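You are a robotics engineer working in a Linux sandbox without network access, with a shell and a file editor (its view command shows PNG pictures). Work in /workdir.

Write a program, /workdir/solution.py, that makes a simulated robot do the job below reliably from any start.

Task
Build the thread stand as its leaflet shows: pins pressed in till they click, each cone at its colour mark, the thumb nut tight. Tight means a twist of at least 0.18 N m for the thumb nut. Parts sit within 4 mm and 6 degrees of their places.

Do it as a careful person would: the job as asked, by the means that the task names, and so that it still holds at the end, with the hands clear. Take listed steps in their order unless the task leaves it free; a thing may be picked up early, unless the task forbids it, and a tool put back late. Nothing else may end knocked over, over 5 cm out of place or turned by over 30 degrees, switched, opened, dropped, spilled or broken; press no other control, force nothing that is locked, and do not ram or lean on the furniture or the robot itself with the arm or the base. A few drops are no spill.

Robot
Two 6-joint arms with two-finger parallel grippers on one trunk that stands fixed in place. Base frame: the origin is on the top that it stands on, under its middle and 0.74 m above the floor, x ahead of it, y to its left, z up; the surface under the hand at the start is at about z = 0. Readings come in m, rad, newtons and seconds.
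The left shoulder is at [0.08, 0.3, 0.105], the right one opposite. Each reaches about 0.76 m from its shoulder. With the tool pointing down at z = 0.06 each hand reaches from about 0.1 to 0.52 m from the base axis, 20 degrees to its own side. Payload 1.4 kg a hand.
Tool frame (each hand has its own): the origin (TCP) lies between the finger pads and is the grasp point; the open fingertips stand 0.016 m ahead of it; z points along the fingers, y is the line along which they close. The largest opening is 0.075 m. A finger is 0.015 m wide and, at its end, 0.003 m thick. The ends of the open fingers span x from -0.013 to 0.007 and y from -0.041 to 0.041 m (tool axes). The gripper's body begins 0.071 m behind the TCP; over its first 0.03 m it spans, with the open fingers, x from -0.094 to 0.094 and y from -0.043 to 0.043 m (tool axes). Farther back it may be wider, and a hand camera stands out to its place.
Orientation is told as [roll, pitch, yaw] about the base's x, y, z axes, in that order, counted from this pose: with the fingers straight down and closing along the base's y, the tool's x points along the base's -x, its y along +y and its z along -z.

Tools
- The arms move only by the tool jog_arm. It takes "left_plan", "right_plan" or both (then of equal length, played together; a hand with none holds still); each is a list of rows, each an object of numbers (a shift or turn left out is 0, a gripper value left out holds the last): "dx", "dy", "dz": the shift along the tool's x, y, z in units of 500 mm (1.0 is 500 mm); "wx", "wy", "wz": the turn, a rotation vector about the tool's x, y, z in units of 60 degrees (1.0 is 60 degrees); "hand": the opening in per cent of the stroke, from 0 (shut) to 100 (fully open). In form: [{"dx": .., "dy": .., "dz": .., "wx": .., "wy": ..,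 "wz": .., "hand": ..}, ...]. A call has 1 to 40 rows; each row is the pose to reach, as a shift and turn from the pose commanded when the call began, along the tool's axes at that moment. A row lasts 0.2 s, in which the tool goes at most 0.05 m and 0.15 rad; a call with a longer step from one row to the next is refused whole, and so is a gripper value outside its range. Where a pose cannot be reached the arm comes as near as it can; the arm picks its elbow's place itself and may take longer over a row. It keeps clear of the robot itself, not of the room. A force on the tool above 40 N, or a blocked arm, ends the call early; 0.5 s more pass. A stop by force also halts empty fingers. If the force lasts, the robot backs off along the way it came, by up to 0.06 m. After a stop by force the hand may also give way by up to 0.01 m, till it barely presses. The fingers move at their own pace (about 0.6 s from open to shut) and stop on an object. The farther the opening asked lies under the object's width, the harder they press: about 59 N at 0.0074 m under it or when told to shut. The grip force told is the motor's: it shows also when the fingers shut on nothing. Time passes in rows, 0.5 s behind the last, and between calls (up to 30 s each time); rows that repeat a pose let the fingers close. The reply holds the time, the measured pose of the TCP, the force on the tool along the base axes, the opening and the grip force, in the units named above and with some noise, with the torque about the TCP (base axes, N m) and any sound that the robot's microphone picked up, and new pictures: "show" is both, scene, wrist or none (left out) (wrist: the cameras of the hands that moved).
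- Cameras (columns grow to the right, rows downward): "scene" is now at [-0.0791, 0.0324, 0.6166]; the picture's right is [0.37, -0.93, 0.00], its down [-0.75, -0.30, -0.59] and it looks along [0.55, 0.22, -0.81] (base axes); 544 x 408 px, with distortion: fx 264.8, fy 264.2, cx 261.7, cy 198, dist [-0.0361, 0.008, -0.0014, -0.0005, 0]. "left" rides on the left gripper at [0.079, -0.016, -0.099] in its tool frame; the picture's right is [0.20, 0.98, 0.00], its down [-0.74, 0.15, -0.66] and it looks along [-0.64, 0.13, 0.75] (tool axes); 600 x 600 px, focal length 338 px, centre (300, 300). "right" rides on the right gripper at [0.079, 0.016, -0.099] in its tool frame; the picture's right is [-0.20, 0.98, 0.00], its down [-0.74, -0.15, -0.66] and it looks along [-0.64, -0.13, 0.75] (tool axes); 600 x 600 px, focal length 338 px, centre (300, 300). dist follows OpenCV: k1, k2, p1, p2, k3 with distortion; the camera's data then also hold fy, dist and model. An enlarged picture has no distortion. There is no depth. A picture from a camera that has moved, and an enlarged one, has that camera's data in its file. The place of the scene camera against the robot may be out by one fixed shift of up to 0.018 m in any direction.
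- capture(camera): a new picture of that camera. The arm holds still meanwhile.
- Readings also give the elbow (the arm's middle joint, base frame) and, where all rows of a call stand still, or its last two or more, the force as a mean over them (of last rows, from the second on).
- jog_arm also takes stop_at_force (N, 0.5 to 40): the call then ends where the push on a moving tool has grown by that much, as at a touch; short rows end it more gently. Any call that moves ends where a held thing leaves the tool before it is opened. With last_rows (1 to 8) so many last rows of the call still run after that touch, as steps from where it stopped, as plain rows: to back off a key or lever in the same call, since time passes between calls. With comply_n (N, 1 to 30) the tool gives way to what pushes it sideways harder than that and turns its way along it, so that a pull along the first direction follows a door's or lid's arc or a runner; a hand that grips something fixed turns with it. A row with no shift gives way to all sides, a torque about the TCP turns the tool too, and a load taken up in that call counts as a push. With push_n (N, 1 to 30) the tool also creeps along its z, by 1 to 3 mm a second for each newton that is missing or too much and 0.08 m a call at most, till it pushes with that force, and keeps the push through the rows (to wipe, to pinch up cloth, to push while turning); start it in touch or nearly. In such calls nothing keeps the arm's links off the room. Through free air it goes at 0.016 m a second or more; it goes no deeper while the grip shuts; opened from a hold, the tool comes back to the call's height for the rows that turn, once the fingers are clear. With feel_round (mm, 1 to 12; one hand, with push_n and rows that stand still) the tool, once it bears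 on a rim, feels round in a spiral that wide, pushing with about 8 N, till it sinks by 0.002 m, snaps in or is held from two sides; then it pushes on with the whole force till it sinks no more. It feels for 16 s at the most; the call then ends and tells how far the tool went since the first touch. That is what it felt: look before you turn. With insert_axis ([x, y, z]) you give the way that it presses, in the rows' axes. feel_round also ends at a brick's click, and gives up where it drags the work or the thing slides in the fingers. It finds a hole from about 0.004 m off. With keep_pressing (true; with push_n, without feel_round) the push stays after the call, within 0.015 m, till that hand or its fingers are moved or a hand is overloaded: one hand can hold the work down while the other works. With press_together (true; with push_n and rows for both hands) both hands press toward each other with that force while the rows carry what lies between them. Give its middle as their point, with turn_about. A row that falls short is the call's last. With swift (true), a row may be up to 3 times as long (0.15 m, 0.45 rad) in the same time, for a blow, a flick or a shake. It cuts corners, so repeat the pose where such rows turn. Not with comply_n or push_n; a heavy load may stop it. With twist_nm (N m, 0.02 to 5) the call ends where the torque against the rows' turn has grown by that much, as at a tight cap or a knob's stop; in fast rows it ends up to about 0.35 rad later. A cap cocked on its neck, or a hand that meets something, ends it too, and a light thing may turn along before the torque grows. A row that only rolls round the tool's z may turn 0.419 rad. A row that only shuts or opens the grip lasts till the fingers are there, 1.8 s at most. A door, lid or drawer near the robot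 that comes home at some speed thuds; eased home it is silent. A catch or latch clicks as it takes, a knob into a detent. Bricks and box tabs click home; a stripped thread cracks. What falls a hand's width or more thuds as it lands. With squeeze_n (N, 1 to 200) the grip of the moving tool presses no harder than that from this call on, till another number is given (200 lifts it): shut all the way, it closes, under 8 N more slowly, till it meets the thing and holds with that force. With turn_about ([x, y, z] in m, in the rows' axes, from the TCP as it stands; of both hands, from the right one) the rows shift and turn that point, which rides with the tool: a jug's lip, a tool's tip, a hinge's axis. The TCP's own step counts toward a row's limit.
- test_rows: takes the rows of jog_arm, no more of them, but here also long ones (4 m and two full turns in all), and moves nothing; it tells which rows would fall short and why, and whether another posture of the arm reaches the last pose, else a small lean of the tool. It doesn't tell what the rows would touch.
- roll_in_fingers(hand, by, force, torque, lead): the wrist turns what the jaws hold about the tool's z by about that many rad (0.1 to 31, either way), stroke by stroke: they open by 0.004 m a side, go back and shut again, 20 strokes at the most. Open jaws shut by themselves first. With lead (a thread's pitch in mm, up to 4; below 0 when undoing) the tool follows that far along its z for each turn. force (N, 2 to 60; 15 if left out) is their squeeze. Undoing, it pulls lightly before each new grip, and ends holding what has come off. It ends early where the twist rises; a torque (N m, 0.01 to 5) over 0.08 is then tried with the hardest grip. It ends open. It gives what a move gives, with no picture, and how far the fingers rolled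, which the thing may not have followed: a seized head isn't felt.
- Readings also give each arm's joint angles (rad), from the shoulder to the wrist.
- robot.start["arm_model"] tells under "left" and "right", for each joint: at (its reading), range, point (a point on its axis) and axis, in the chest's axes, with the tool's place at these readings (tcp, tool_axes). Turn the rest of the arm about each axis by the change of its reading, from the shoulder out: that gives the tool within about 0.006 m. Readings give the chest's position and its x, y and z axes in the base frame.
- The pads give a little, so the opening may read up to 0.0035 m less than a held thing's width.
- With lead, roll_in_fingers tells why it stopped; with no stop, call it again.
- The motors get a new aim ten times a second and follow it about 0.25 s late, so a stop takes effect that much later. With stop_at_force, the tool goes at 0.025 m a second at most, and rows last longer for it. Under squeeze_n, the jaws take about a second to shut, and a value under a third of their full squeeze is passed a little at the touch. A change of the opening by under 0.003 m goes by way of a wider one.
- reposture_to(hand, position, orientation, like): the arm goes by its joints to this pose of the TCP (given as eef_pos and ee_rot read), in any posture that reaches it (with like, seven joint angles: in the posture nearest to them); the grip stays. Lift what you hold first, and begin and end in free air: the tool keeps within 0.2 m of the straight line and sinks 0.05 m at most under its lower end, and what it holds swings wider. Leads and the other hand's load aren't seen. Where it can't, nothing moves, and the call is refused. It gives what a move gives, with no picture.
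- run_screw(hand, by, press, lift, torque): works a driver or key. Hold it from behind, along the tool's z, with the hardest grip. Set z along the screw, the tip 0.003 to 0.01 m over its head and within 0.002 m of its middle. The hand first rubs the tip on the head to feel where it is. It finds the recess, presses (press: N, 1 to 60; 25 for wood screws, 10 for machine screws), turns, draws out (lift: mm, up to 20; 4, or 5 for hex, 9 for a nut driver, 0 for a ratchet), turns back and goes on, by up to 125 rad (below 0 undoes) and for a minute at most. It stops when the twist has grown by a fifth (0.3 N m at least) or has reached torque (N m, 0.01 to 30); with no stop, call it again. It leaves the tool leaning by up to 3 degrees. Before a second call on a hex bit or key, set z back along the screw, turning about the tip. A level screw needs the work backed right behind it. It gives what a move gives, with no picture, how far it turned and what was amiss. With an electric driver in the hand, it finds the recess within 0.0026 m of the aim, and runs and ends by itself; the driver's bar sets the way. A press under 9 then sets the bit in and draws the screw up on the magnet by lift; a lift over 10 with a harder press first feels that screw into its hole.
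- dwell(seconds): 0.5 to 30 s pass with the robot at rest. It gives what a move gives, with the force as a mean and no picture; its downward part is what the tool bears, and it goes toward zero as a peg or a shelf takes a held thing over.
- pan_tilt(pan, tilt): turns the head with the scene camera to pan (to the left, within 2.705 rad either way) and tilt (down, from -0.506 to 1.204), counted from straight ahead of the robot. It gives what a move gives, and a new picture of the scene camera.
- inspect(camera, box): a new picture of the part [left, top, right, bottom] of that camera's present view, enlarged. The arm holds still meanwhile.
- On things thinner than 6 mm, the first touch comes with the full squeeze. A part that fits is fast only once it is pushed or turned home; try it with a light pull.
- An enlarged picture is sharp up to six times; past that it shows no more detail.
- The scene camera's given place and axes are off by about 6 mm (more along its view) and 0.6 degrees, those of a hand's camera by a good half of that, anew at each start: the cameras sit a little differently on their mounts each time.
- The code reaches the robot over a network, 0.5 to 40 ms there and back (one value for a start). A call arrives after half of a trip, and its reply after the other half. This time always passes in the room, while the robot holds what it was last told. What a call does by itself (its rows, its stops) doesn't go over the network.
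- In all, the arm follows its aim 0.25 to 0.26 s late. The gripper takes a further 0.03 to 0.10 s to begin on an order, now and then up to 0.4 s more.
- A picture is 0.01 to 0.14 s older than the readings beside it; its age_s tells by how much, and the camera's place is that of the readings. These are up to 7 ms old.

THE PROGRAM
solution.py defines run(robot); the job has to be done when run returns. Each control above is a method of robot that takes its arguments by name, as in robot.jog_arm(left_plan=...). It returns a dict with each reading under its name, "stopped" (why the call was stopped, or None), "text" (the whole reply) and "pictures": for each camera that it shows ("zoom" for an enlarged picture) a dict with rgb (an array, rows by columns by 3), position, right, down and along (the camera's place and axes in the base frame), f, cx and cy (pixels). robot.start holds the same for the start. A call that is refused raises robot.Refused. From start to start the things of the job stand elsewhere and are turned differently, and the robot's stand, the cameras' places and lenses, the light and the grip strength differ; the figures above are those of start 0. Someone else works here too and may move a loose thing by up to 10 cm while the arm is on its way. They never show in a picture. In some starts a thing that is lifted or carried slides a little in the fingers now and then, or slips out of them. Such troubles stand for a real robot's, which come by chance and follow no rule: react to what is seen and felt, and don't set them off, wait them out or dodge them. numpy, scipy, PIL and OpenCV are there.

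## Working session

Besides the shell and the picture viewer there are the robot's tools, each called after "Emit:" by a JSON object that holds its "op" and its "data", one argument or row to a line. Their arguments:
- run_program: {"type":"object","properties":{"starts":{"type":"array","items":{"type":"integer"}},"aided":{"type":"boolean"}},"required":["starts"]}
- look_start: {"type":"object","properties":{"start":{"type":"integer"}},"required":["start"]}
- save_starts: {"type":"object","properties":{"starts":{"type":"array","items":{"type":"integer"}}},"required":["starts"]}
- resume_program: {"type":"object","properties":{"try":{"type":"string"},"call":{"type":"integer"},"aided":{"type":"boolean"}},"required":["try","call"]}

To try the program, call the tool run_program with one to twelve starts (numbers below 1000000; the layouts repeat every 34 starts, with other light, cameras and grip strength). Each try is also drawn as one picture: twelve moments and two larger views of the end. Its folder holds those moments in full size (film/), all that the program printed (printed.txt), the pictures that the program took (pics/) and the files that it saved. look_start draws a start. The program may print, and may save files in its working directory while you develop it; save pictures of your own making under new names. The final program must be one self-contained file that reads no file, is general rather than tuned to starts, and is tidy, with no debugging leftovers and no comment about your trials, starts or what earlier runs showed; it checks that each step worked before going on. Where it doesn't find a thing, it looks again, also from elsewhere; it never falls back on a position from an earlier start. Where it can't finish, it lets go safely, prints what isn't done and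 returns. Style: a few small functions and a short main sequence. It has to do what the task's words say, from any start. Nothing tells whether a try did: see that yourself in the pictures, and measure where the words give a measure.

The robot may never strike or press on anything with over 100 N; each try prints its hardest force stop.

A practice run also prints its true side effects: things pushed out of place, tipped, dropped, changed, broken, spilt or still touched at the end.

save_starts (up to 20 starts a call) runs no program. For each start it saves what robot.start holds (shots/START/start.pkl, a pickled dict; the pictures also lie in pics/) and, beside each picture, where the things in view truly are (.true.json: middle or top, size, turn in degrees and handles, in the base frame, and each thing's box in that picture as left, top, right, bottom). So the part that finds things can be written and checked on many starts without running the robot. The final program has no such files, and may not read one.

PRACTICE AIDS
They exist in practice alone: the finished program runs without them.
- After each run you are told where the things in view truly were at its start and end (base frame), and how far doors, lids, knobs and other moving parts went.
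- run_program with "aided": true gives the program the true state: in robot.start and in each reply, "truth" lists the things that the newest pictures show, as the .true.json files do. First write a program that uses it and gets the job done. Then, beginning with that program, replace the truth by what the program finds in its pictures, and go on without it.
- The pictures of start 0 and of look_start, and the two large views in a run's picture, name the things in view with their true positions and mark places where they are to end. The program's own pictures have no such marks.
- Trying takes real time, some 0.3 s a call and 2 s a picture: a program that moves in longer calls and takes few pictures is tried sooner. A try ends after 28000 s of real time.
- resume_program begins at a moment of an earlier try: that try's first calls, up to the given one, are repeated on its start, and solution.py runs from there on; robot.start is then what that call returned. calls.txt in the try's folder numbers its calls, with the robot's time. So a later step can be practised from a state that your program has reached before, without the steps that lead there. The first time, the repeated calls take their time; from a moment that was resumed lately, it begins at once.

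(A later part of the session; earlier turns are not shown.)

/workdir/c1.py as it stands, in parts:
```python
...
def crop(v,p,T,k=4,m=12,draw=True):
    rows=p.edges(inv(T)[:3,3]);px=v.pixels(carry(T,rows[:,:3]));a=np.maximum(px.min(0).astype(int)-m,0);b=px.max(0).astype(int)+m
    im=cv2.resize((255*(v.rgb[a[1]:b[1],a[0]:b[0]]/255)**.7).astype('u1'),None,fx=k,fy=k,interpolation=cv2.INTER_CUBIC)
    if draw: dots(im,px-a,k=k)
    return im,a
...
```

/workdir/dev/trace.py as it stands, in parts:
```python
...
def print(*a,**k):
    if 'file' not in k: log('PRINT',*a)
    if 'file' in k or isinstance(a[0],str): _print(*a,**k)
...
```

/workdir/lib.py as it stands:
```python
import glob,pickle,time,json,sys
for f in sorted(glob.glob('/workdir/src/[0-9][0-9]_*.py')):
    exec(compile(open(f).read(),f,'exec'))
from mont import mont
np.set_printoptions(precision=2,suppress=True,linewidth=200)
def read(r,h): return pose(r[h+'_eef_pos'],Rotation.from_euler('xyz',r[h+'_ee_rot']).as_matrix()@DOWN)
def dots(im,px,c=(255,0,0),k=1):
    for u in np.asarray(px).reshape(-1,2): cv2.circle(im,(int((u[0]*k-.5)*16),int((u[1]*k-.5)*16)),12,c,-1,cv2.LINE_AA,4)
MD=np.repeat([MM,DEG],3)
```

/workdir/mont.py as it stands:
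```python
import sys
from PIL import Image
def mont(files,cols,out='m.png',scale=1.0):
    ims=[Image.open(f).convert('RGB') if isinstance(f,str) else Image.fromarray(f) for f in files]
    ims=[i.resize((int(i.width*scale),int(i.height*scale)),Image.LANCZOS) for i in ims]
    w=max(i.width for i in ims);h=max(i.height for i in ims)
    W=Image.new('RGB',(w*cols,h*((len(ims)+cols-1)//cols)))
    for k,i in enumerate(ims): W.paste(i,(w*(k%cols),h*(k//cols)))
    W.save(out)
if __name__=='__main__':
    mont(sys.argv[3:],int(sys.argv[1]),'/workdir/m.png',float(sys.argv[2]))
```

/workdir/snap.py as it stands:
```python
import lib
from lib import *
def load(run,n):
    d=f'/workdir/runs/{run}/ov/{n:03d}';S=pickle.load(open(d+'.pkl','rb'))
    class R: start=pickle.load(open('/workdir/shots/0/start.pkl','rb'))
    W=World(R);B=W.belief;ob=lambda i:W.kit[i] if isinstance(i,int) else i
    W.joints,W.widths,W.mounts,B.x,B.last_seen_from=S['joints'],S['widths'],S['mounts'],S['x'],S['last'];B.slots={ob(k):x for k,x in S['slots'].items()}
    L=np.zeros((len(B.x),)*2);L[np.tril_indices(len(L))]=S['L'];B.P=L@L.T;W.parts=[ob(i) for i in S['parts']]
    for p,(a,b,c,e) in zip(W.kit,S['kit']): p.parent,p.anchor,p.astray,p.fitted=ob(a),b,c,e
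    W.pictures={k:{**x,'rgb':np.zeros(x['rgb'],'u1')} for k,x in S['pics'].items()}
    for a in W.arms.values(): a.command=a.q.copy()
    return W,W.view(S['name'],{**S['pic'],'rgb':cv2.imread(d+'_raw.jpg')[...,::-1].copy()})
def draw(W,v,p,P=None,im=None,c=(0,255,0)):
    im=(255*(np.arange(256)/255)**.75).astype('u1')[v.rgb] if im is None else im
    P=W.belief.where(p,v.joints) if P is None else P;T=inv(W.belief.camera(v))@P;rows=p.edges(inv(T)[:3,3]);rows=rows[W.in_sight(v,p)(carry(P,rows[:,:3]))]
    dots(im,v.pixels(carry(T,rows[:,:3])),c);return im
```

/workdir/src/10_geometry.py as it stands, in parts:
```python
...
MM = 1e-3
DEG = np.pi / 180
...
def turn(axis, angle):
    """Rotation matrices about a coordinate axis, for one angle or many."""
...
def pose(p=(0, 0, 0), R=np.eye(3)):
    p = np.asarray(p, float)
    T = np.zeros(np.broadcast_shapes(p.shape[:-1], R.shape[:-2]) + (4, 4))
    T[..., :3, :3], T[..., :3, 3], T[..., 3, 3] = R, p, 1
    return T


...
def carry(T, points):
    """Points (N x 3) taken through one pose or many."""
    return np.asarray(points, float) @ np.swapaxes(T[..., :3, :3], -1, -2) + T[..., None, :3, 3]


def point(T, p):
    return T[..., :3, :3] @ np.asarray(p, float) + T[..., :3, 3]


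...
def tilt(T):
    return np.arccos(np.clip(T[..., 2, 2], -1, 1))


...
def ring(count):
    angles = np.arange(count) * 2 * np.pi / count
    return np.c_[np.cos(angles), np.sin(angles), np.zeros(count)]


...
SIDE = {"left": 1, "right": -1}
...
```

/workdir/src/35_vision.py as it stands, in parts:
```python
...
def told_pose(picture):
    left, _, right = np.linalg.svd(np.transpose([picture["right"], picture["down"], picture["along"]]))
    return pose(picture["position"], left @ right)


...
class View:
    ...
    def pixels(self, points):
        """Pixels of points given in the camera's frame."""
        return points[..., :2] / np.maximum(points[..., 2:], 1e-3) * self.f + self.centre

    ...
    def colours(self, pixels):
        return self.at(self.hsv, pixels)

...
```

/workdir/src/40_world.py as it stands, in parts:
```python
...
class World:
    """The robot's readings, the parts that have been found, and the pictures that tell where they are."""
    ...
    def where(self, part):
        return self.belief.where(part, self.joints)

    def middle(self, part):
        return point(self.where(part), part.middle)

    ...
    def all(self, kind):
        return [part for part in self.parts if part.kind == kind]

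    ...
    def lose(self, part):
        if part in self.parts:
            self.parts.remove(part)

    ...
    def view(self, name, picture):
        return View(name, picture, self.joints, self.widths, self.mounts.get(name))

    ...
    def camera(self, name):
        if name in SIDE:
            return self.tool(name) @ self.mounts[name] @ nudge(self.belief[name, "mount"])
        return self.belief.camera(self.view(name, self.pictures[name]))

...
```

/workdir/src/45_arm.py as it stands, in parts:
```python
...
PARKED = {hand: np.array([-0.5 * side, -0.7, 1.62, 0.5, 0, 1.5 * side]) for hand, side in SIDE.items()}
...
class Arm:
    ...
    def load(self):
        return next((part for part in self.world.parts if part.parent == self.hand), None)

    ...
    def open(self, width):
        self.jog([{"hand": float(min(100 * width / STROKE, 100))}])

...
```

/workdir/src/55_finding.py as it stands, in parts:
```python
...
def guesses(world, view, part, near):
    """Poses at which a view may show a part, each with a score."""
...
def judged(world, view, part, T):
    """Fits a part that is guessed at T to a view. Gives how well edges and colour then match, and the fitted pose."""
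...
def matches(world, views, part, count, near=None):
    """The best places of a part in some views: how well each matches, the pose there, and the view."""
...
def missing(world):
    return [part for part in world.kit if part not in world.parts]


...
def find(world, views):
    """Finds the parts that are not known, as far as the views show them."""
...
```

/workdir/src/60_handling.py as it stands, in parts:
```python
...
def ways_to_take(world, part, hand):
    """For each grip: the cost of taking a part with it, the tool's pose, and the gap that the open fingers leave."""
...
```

View /workdir/m.png

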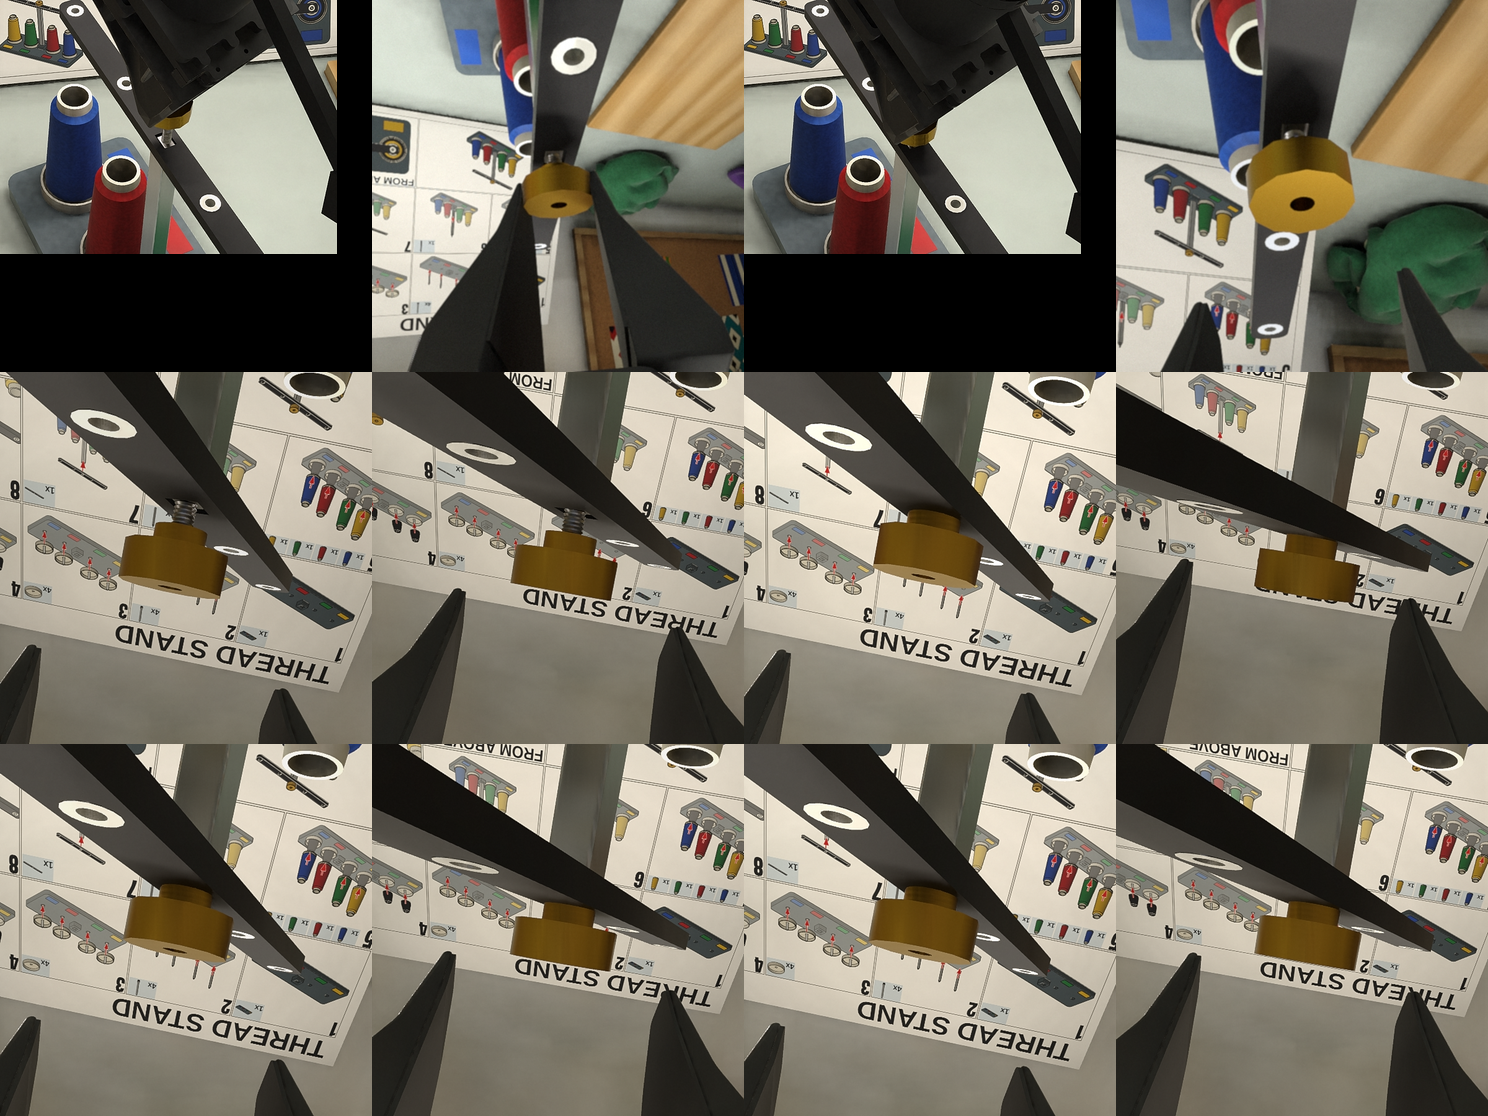

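```bash
cd /workdir && cat dev/half.py; ls -la --time-style=full-iso runs/028_start58 dev/undo.py | cut -c30-120; python3 mont.py 3 0.8 $(ls runs/029_start79/pics/*.png | tail -5) runs/029_start79/film/11*
```

```text
_ds=do_step
def do_step(W,k):
    if k in('mast','bar','nut') or W.middle(W.base)[1]<.22: _ds(W,k)
09 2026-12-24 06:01:51.199713210 +0000 dev/undo.py



 4096 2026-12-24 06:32:19.295299034 +0000 .
 4096 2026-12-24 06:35:20.367306672 +0000 ..
19622 1970-01-01 00:00:00.000000000 +0000 calls.txt
 4096 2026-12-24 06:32:19.283299034 +0000 film
27696 1970-01-01 00:00:00.000000000 +0000 film.png
 4096 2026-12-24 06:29:42.640903257 +0000 pics
  490 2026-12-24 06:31:27.784207921 +0000 printed.txt
38089 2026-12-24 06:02:52.913077741 +0000 solution.py
```

View /workdir/m.png

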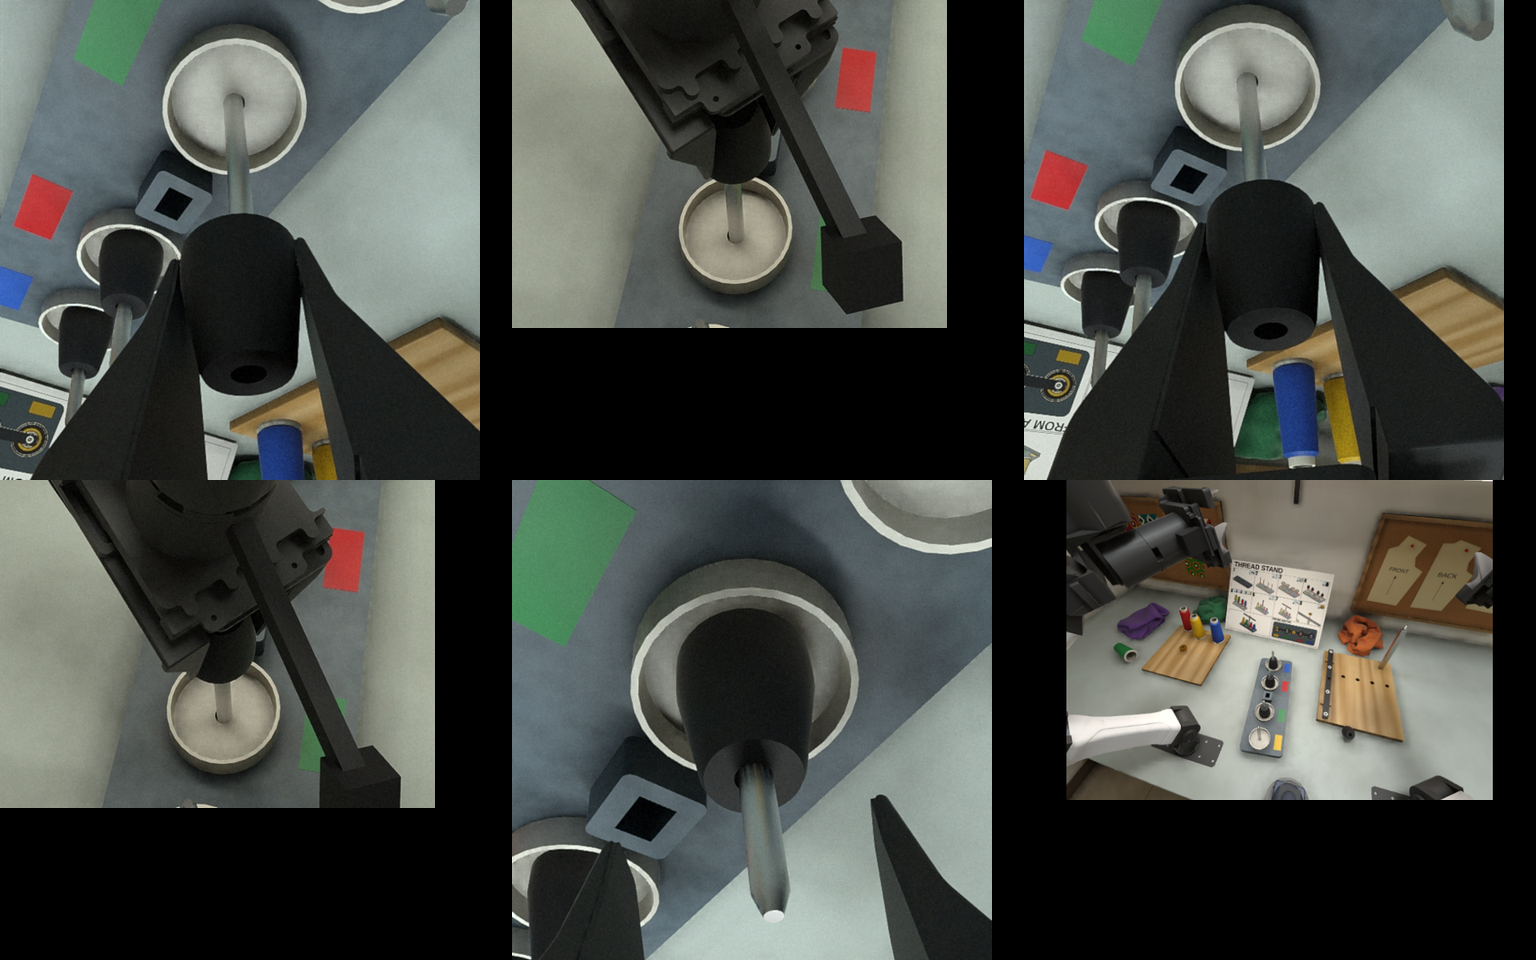

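```bash
cd /workdir && export OMP_NUM_THREADS=1 OPENBLAS_NUM_THREADS=1 && cat > crop.py <<'E'
import sys,glob,json,numpy as np
from PIL import Image,ImageDraw
from mont import mont
run=sys.argv[1];p=np.array(eval(sys.argv[2]));r=float(sys.argv[3]);lo,hi,n=map(int,sys.argv[4:7]);out=[]
for f in sorted(glob.glob(f'runs/{run}/pics/*.json'),key=lambda f:int(f.split('/')[-1].split('_')[0])):
    k=int(f.split('/')[-1].split('_')[0]);c=json.load(open(f))
    if not lo<=k<=hi or 'f' not in c: continue
    l=np.array([c['right'],c['down'],c['along']])@(p-c['position'])
    if l[2]<.03: continue
    u=l[:2]/l[2]*c['f']+[c['cx'],c['cy']];h=r*c['f']/l[2];im=Image.open(f[:-4]+'png')
    if h>30 and (u>10).all() and (u<np.array(im.size)-10).all():
        im=im.convert('RGB').crop([int(v) for v in np.r_[u-h,u+h]]).resize((300,300),Image.LANCZOS).point(lambda v:255*(v/255)**.65);ImageDraw.Draw(im).text((3,3),str(k),fill=(255,0,0));out.append(np.array(im))
print(len(out));out=[out[i] for i in np.unique(np.linspace(0,len(out)-1,n).astype(int))];mont(out,5,'m.png')
E
python3 crop.py 029_start79 "[0.202,-0.14,0.026]" 0.05 0 450 10
```

```text
10
```

View /workdir/m.png

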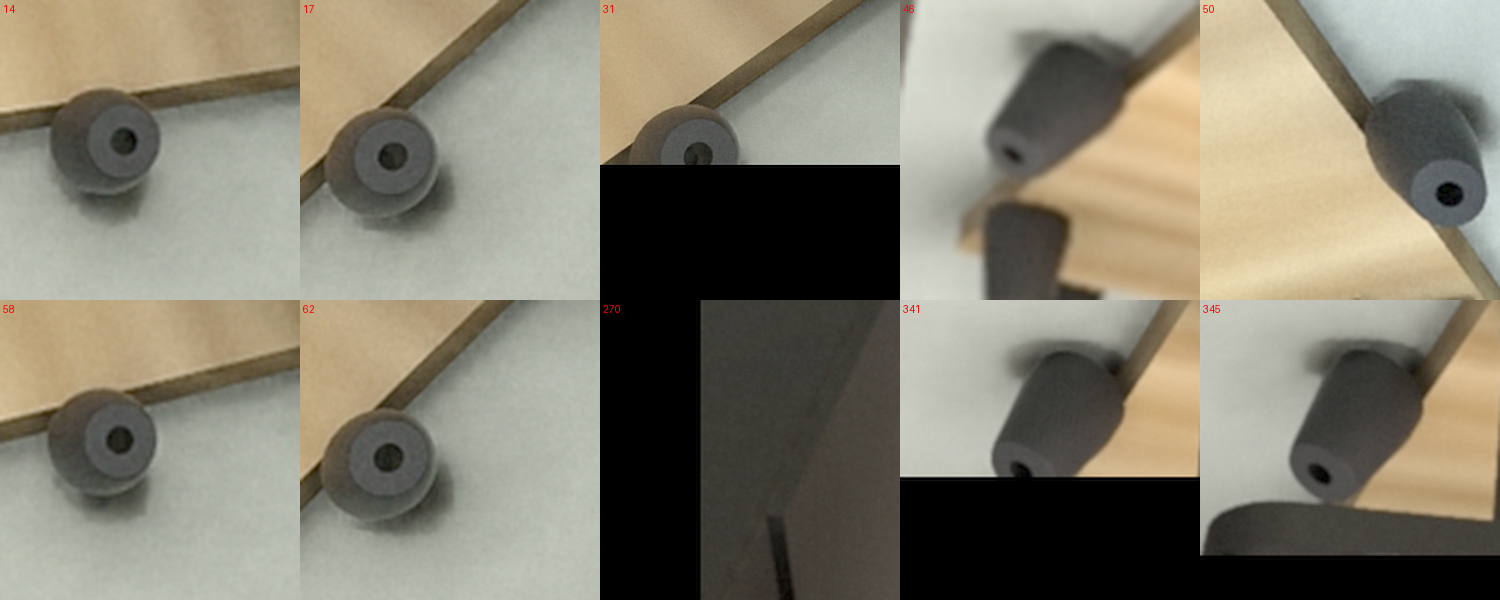

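Emit:
{"op": "save_starts", "data": {
  "starts": [79,83,75,85,77,76]
}}

```text
shots/79: start.pkl, pics/000_scene.true.json, pics/000_right.true.json, pics/000_left.true.json
shots/83: start.pkl, pics/000_scene.true.json, pics/000_right.true.json, pics/000_left.true.json
shots/75: start.pkl, pics/000_scene.true.json, pics/000_right.true.json, pics/000_left.true.json
shots/85: start.pkl, pics/000_scene.true.json, pics/000_right.true.json, pics/000_left.true.json
shots/77: start.pkl, pics/000_scene.true.json, pics/000_right.true.json, pics/000_left.true.json
shots/76: start.pkl, pics/000_scene.true.json, pics/000_right.true.json, pics/000_left.true.json
```

```bash
cd /workdir && cat mock.py | head -40; ls runs/029_start79/pics/*.png | head -70 | xargs -n1 basename | sed 's/.png//' | tr '\n' ' '; head -75 runs/029_start79/calls.txt | awk '{printf "%s:%s%s ", $1,$2,substr($4,1,1)}'; ls runs/029_start79
```

```text
# kinematic stand-in for the robot: checks planning on the true layouts
import lib,lay,copy,traceback,io,contextlib
from lib import *
from s1 import NAMES
class Mock:
    class Refused(Exception): pass
    def __init__(s,n):
        s.start=pickle.load(open(f'shots/{n}/start.pkl','rb'));s.T={h:read_pose(s.start,h) for h in SIDE};s.w={h:.075 for h in SIDE};s.t=0;s.want=0;s.tw=0
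    def rep(s):
        r=dict(stopped=None,heard='snap')
        for h in SIDE: r[h+'_eef_pos']=s.T[h][:3,3];r[h+'_ee_rot']=Rotation.from_matrix(s.T[h][:3,:3]@DOWN).as_euler('xyz');r[h+'_grip_width']=s.w[h];r[h+'_ft_torque']=[0,0,s.tw]
        return r
    def reposture_to(s,**k): return s.rep()
    def jog_arm(s,**k):
        if 'twist_nm' in k: s.tw+=.05
        for h in SIDE:
            for r in k.get(h+'_plan',[])[-1:]:
                s.t+=.5+.2*len(k[h+'_plan']);s.T[h]=s.T[h]@nudge(np.array([r.get(a,0) for a in('dx','dy','dz','wx','wy','wz')])*np.repeat([.5,60*DEG],3))
                if 'hand' in r: s.w[h]=r['hand']*.00075 or s.want-.002
        return s.rep()
def truth(n):
    T={(t['name'],tuple(t['centre'])):t for t in lay.things(n)}
    for f in glob.glob(f'runs/*_start{n}/out.pkl'):
        o=pickle.load(open(f,'rb'))
        for t in o.get('truth',[]) if isinstance(o,dict) else []:
            if not any(k[0]==t['name'] and norm(np.subtract(k[1],t['centre']))<.02 for k in T): T[t['name'],tuple(t['centre'])]=t
    return list(T.values())
def setup(n):
    R=Mock(n);W=World(R);T=truth(n);rng=np.random.default_rng(n);nm=lambda t:NAMES.get(t['name'],t['name'].replace('thread ',''))
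    m=[t for t in T if nm(t)=='mast'][0]['centre'];ry=m[1]+.085;rx=m[0]-.11;e=[.1]*6;K=lambda k:[p for p in W.kit if p.name==k and p not in W.parts][0]
    rack=W.add(K('rack'),pose((rx,ry,0)),e);W.add(K('board'),pose((rx,ry+.65,0)),e)
    b=[t for t in T if nm(t)=='base'][0];W.add(W.base,pose([*b['centre'][:2],0],turn(2,b['yaw']*DEG))@pose((0,.008,0)),e)
    for p in RACK_PINS: W.add(K('pin'),pose(p),e,rack)
    W.add(K('mast'),pose(RACK_MAST,turn(2,np.pi/2)),e,rack);W.add(K('bar'),pose(RACK_BAR),e,rack)
    for t in T:
        if nm(t).split()[-1] in('cone','dish','holder','nut'):
            p=K(nm(t));Rm=turn(2,t['yaw']*DEG)@turn(0,t['tilt']*DEG*SIGN)
            W.add(p,pose(t['centre'],Rm)@pose(-p.middle),e)
    for p in missing(W):
        for k in range(999):
000_left 000_right 000_scene 007_scene 008_zoom 009_zoom 010_scene 011_zoom 012_zoom 013_scene 014_zoom 015_zoom 016_scene 017_zoom 018_zoom 019_zoom 020_zoom 021_scene 022_zoom 023_zoom 025_zoom 027_scene 028_zoom 029_scene 030_zoom 031_zoom 032_zoom 033_scene 034_zoom 035_zoom 036_zoom 037_zoom 038_zoom 039_zoom 040_zoom 041_scene 042_zoom 043_scene 044_zoom 046_left 050_right 053_zoom 054_zoom 055_zoom 056_zoom 057_scene 058_zoom 059_scene 060_zoom 061_scene 062_zoom 063_scene 064_zoom 065_scene 066_zoom 067_zoom 068_scene 069_zoom 070_scene 071_zoom 072_scene 073_zoom 075_left 079_right 080_zoom 083_scene 084_zoom 087_zoom 091_zoom 095_zoom 1:1.0r 2:7.5j 3:8.4r 4:14.3j 5:16.0p 6:16.0i 7:16.0i 8:17.4p 9:17.4i 10:17.4i 11:18.9p 12:19.0i 13:19.0i 14:20.4p 15:20.4i 16:20.5i 17:20.5i 18:20.5i 19:32.7p 20:32.7i 21:45.4i 22:52.7i 23:64.6p 24:64.6i 25:66.7p 26:66.7i 27:67.4i 28:68.6i 29:80.6p 30:80.6i 31:81.3i 32:82.4i 33:83.0i 34:83.0i 35:83.4i 36:83.9i 37:85.8p 38:85.8i 39:89.3p 40:89.3i 41:94.0j 42:94.0c 43:98.4j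 44:102.5j 45:102.5c 46:107.1j 47:107.1i 48:107.1i 49:107.1i 50:107.1i 51:108.9p 52:108.9i 53:110.2p 54:110.2i 55:111.8p 56:111.8i 57:113.2p 58:113.2i 59:114.7p 60:114.7i 61:114.7i 62:121.7p 63:121.7i 64:129.8p 65:129.8i 66:131.7p 67:131.7i 68:137.0j 69:137.0c 70:142.2j 71:146.0j 72:146.0c 73:147.9i 74:152.6j 75:154.2p calls.txt
film
film.png
pics
printed.txt
solution.py
```

```bash
cd /workdir && export OMP_NUM_THREADS=1 OPENBLAS_NUM_THREADS=1 && cat > rp.py <<'E'
# rebuild the world of an untraced run from its saved scene pictures
import lib
from lib import *
def pic(run,k):
    f=glob.glob(f'runs/{run}/pics/{k:03d}_*.png')[0];c=json.load(open(f[:-3]+'json'));c['rgb']=cv2.imread(f)[...,::-1].copy();return c
def rebuild(run,upto):
    class R: start=pickle.load(open(f"shots/{run.split('start')[1]}/start.pkl",'rb'))
    W=World(R);W.joints=dict(PARKED)
    ks=sorted(int(f.split('/')[-1][:-9]) for f in glob.glob(f'runs/{run}/pics/*_zoom.png'));P=[pic(run,k) for k in ks if k<=upto];P=[p for p in P if p['position'][2]>.55 and p['position'][0]<0]
    def look(name,place=None,radius=.07):
        def cost(p):
            l=point(inv(told_pose(p)),place);u=l[:2]/l[2]*p['f']+[p['cx'],p['cy']];return norm(u-[272,204])/200+abs(np.log(p['f']*radius/l[2]/204))
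        return W.view('scene',min(P,key=cost))
    W.look=look;find(W,[W.view('scene',p) for p in P[:10]]);return W
E
cat > a.py <<'E'
from rp import *
W=rebuild('029_start79',74)
print([p.name for p in missing(W)])
for p in W.all('holder'):
    print(W.middle(p)/MM,tilt(W.where(p))/DEG,W.where(p)[:3,2],{h:np.isfinite(ways_to_take(W,p,h)[0]).sum() for h in SIDE})
del W.look;W.robot=None
for a in W.arms.values(): a.robot=None
pickle.dump(W,open('w79.pkl','wb'))
E
time python3 a.py
```

```text
['green cone', 'dish']
[458.79  -9.38  17.45] 0.26737568406908563 [ 0. -0.  1.] {'left': np.int64(8), 'right': np.int64(5)}
[ 302.82 -335.89   17.48] 0.4194711817237286 [ 0.01 -0.01  1.  ] {'left': np.int64(0), 'right': np.int64(14)}
[ 242.26 -234.05   33.45] 0.4339865901049928 [ 0.01 -0.01  1.  ] {'left': np.int64(3), 'right': np.int64(15)}
[  78.58 -256.67   18.22] 7.240381085080483 [-0.11 -0.06  0.99] {'left': np.int64(0), 'right': np.int64(0)}/workdir/rp.py:12: RuntimeWarning: invalid value encountered in log
  l=point(inv(told_pose(p)),place);u=l[:2]/l[2]*p['f']+[p['cx'],p['cy']];return norm(u-[272,204])/200+abs(np.log(p['f']*radius/l[2]/204))

real	0m49.523s
user	0m49.492s
sys	0m1.030s
```

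```bash
cd /workdir && export OMP_NUM_THREADS=1 OPENBLAS_NUM_THREADS=1 && cat > a.py <<'E'
from rp import *
from snap import draw
W=pickle.load(open('w79.pkl','rb'));p=W.all('holder')[-1];W.lose(p);ims=[]
for k in (14,17,19,30,31,32):
    v=W.view('scene',pic('029_start79',k))
    for m,T,_ in matches(W,[v],p,3)[:2]:
        print(k,'%.2f'%m,point(T,p.middle)/MM,tilt(T)/DEG)
        if m>.45:
            u=v.pixels(point(inv(W.belief.camera(v))@T,p.middle));h=.05*v.f/.7;im=np.pad(draw(W,v,p,T),((200,200),(200,200),(0,0)));u+=200
            ims.append(cv2.resize(im[int(u[1]-h):int(u[1]+h),int(u[0]-h):int(u[0]+h)],(300,300)))
mont(ims,5,'m.png')
E
time python3 a.py
```

```text
14 0.63 [ 212.64 -130.96   17.61] 2.472298851883751
14 0.42 [351.73 -59.98  33.27] 0.7733519620291937
17 1.11 [ 302.09 -335.89   18.05] 0.5159017030507423
17 0.90 [ 241.7  -234.17   33.86] 0.6265096605668955
30 1.06 [ 302.39 -335.94   17.76] 0.5001579763540328
30 0.39 [ 211.74 -264.43   16.22] 34.000492410432535
31 0.92 [ 241.79 -234.19   33.66] 0.542734582868284
31 0.85 [ 302.45 -335.94   17.94] 0.27175234666104287
32 0.68 [ 118.16 -288.91   17.33] 3.712806976181242
32 0.58 [  78.45 -257.47   17.24] 7.200535513926222
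real	0m5.168s
user	0m5.115s
sys	0m0.169s
```

View /workdir/m.png

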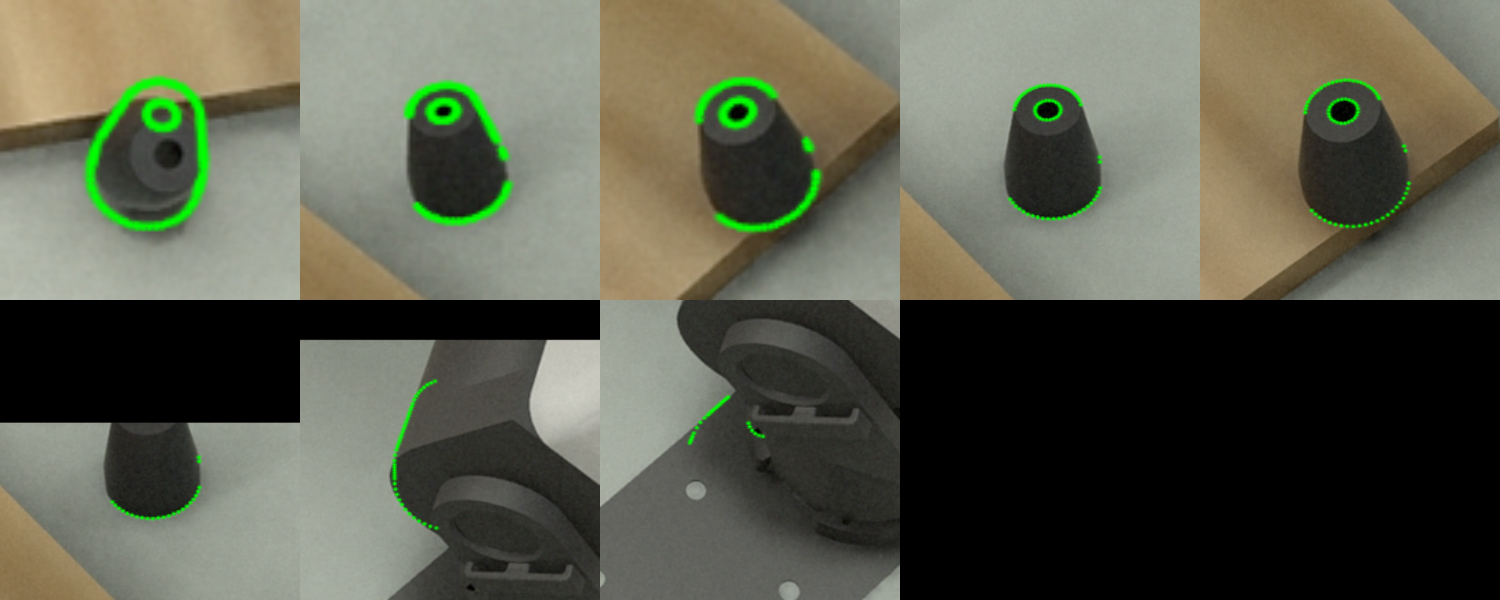

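```bash
cd /workdir && export OMP_NUM_THREADS=1 OPENBLAS_NUM_THREADS=1 && cat > a.py <<'E'
from rp import *
W=pickle.load(open('w79.pkl','rb'));p=W.all('holder')[-1];W.lose(p);near=np.array([.207,-.131,.024])
for k in (14,17,58,62):
    v=W.view('scene',pic('029_start79',k))
    for g in guesses(W,v,p,None):
        if norm(point(g[0][1],p.middle)-near)<.03:
            for s,T in g:
                m,F=judged(W,v,p,T);print(k,'%.2f'%s,T[:3,2],'-> %.2f'%m,F[:3,2],point(F,p.middle)/MM)
    T=pose(near,turn(1,-30*DEG))@pose(-p.middle);m,F=judged(W,v,p,T);print('  true -> %.2f'%m,F[:3,2],point(F,p.middle)/MM)
    print('  hsv',v.colours(v.pixels(carry(inv(W.belief.camera(v)),near+.011*ring(6))))[:,1:].T)
E
python3 a.py; for n in 77 80; do grep -n . runs/029_start$n/calls.txt | awk '{printf "%s", substr($4,1,1); if (NR%100==0) printf " %d %s\n", NR,$2}' | tail -6; echo; done
```

```text
14 0.79 [ 0. -0. -1.] -> 0.59 [-0.02 -0.1  -0.99] [ 200.68 -126.87   24.52]
14 0.76 [-0.98  0.   -0.17] -> 0.46 [-0.91  0.11 -0.39] [ 209.57 -128.39   16.86]
14 0.75 [-0.94 -0.3  -0.17] -> 0.50 [-0.92  0.1  -0.38] [ 209.83 -128.79   15.58]
14 0.70 [0. 0. 1.] -> 0.43 [-0.01 -0.04  1.  ] [ 212.64 -130.96   17.61]
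14 0.63 [-0.3  -0.94 -0.17] -> 0.40 [-0.45 -0.89 -0.07] [ 207.22 -121.66   14.91]
14 0.60 [-0.94 -0.3  -0.17] -> 0.54 [-0.93  0.04 -0.36] [ 208.29 -128.18   16.89]
14 0.59 [0.   0.5  0.87] -> 0.62 [-0.3   0.38  0.87] [ 211.05 -126.28   22.26]
14 0.43 [0. 0. 1.] -> 0.48 [-0.02 -0.02  1.  ] [ 211.54 -130.42   17.9 ]
  true -> 0.69 [-0.51 -0.01  0.86] [ 208.26 -130.12   24.33]
  hsv [[0.03 0.16 0.05 0.04 0.05 0.06]
 [0.31 0.21 0.21 0.29 0.31 0.32]]
17 0.80 [ 0. -0. -1.] -> 0.49 [-0.02 -0.05 -1.  ] [ 200.71 -129.47   24.27]
17 0.75 [-0.94 -0.3  -0.17] -> 0.58 [-0.92 -0.   -0.38] [ 210.68 -132.21   12.45]
17 0.73 [-0.98  0.   -0.17] -> 0.56 [-0.92  0.01 -0.38] [ 210.53 -132.21   13.34]
17 0.66 [0. 0. 1.] -> 0.43 [ 0.05 -0.04  1.  ] [ 212.64 -132.11   17.76]
17 0.58 [0.   0.5  0.87] -> 0.32 [-0.05  0.55  0.84] [ 212.01 -124.49   23.01]
17 0.57 [ 0.3   0.94 -0.17] -> 0.37 [ 0.19  0.98 -0.03] [ 215.44 -131.9    11.04]
17 0.56 [-0.3  -0.94 -0.17] -> 0.42 [-0.38 -0.93 -0.03] [ 207.11 -123.5    11.38]
17 0.37 [0. 0. 1.] -> 0.31 [-0.02 -0.03  1.  ] [ 207.63 -131.91   17.47]
  true -> 0.56 [-0.5  -0.    0.86] [ 210.29 -131.98   19.95]
  hsv [[0.06 0.16 0.04 0.06 0.07 0.05]
 [0.37 0.27 0.27 0.37 0.36 0.36]]
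58 0.79 [ 0. -0. -1.] -> 0.59 [-0.   -0.1  -0.99] [ 200.83 -127.35   24.47]
58 0.76 [-0.94 -0.3  -0.17] -> 0.59 [-0.94  0.05 -0.33] [ 210.97 -129.31   12.33]
58 0.75 [-0.98  0.   -0.17] -> 0.52 [-0.94  0.07 -0.33] [ 211.55 -129.53   11.59]
58 0.69 [0. 0. 1.] -> 0.49 [ 0.03 -0.02  1.  ] [ 213.06 -130.71   17.67]
58 0.61 [-0.3  -0.94 -0.17] -> 0.47 [-0.43 -0.9  -0.03] [ 206.79 -122.01   15.09]
58 0.59 [0.   0.5  0.87] -> 0.55 [-0.32  0.42  0.85] [ 211.44 -125.94   21.42]
58 0.59 [-0.94 -0.3  -0.17] -> 0.56 [-0.94  0.04 -0.34] [ 210.75 -129.46   13.11]
58 0.40 [0. 0. 1.] -> 0.49 [ 0.03 -0.02  1.  ] [ 212.92 -130.64   17.9 ]
  true -> 0.71 [-0.5   0.    0.86] [ 208.07 -130.45   24.85]
  hsv [[0.04 0.19 0.04 0.05 0.05 0.06]
 [0.31 0.21 0.22 0.3  0.31 0.32]]
62 0.80 [ 0. -0. -1.] -> 0.53 [ 0.01 -0.05 -1.  ] [ 199.78 -130.22   24.58]
62 0.73 [-0.94 -0.3  -0.17] -> 0.54 [-0.91 -0.02 -0.41] [ 209.24 -130.58   14.96]
62 0.72 [-0.98  0.   -0.17] -> 0.53 [-0.91 -0.02 -0.42] [ 209.23 -130.45   14.92]
62 0.64 [0. 0. 1.] -> 0.42 [ 0.02 -0.06  1.  ] [ 213.05 -132.23   17.6 ]
62 0.57 [ 0.3   0.94 -0.17] -> 0.39 [0.15 0.99 0.02] [ 208.81 -134.88   21.87]
62 0.56 [0.   0.5  0.87] -> 0.36 [-0.04  0.55  0.84] [ 207.44 -122.79   30.26]
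62 0.54 [-0.48  0.15  0.87] -> 0.72 [-0.52 -0.01  0.85] [ 212.98 -132.24   16.97]
62 0.37 [0. 0. 1.] -> 0.38 [-0.05  0.04  1.  ] [ 208.54 -131.27   17.44]
  true -> 0.52 [-0.41 -0.02  0.91] [ 201.24 -130.17   31.27]
  hsv [[0.06 0.13 0.06 0.06 0.03 0.07]
 [0.37 0.28 0.27 0.35 0.36 0.38]]
ijjjrjpiipiipiipiiiijjiijjiijjjiijipijjiijjiijiijjiijiijjiijjjiijiijjiijjiijjiijjiijjiijjjiijiijjiij 800 1308.6
jiijjiijjiijjiijjjjiijiijjiijiijjiijiijjiijjjjiijiijjiijiijjiijiijjiijjiijiijjiijiijjiijiijjiijjiiji 900 1443.5
ijjiijiijjiijiijjiijjiijiijjiijiijjiijiijjiijjiijiijjiijiijjiijiijjiijjiijiijjiijiijjiijiijjiijjiijr 1000 1579.5
iijjiijjrjjiijjiiijjiijjiijrjjiijjijjijjjijiijjiijjiijjiijjjiijjjiijjiijjiijrjjiijjijjijjjjjjjjjjjjj 1100 1732.4
jjjjjjjjjjjjjjjjjjjjjjjjjjjjjjjjjjjjjjjjjjjjjjjjjjjjjjjjjjjjjjjjjjjjjjjjjjjjjjjjjjjjjjjjjjjjjjjjjjjj 1200 1968.7
rjjjjrrjjiji
jjjijiijjiijjiijrjjijjijjijjjijiijjiijjiijjiijjjrjjijjjijijjijjjipijrjiipiipiipiiiipijjijijjijjjijii 500 855.5
jjiijjiijrjjijjijijjijjjjijiijjiijjiijrjjijjjipijjiijjjiijjiijjjiijjiijjjiijjiijjjiijjiijjjiijjiijjj 600 1009.4
iijjiijjiijjiijjiijjiijjjriijjiijiijjiijjjiijpiiijiiijjiiijjiiijjiiijrjjiijjjipijjiijiijjiijjjiijpii 700 1136.4
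ijjiijjjiijrjjiijjijjijjjijiijjiijjiijrjjijjjijjijjjjjjjjjjjjjjjjjjjjjjjjjjjjjjjjjjjjjjjjjjjjjjjjjjj 800 1305.0
jjjjjjjjjjjjjjjjjjjjjjjjjjjjjjjjjjjjjjjjjjjjjjjjjjjjjjjjjjjjjjjjjjjjjjjjjjjjjjjjjjjjjjjjjjjjjjjjjjjj 900 1499.8
jjjjjjjjjjjjjjjjjjjjjjjjjjjjjjrrjjiji
```

```bash
cd /workdir && cat > pick.sh <<'E'
#!/bin/bash
# pick.sh RUN FROM COUNT: picture files from a number on
ls runs/$1/pics/*.png | awk -F/ -v a=$2 '{n=$4+0; if (n>=a) print n, $0}' | sort -n | head -$3 | cut -d' ' -f2
E
chmod +x pick.sh; F="$(./pick.sh 029_start77 905 8) $(./pick.sh 029_start80 600 4)"; echo $F | sed 's/runs.029_start...pics.//g'; python3 mont.py 4 0.62 $F
```

```text
907_zoom.png 908_zoom.png 910_zoom.png 911_zoom.png 914_zoom.png 915_zoom.png 918_zoom.png 919_zoom.png 601_zoom.png 602_zoom.png 606_zoom.png 607_zoom.png
```

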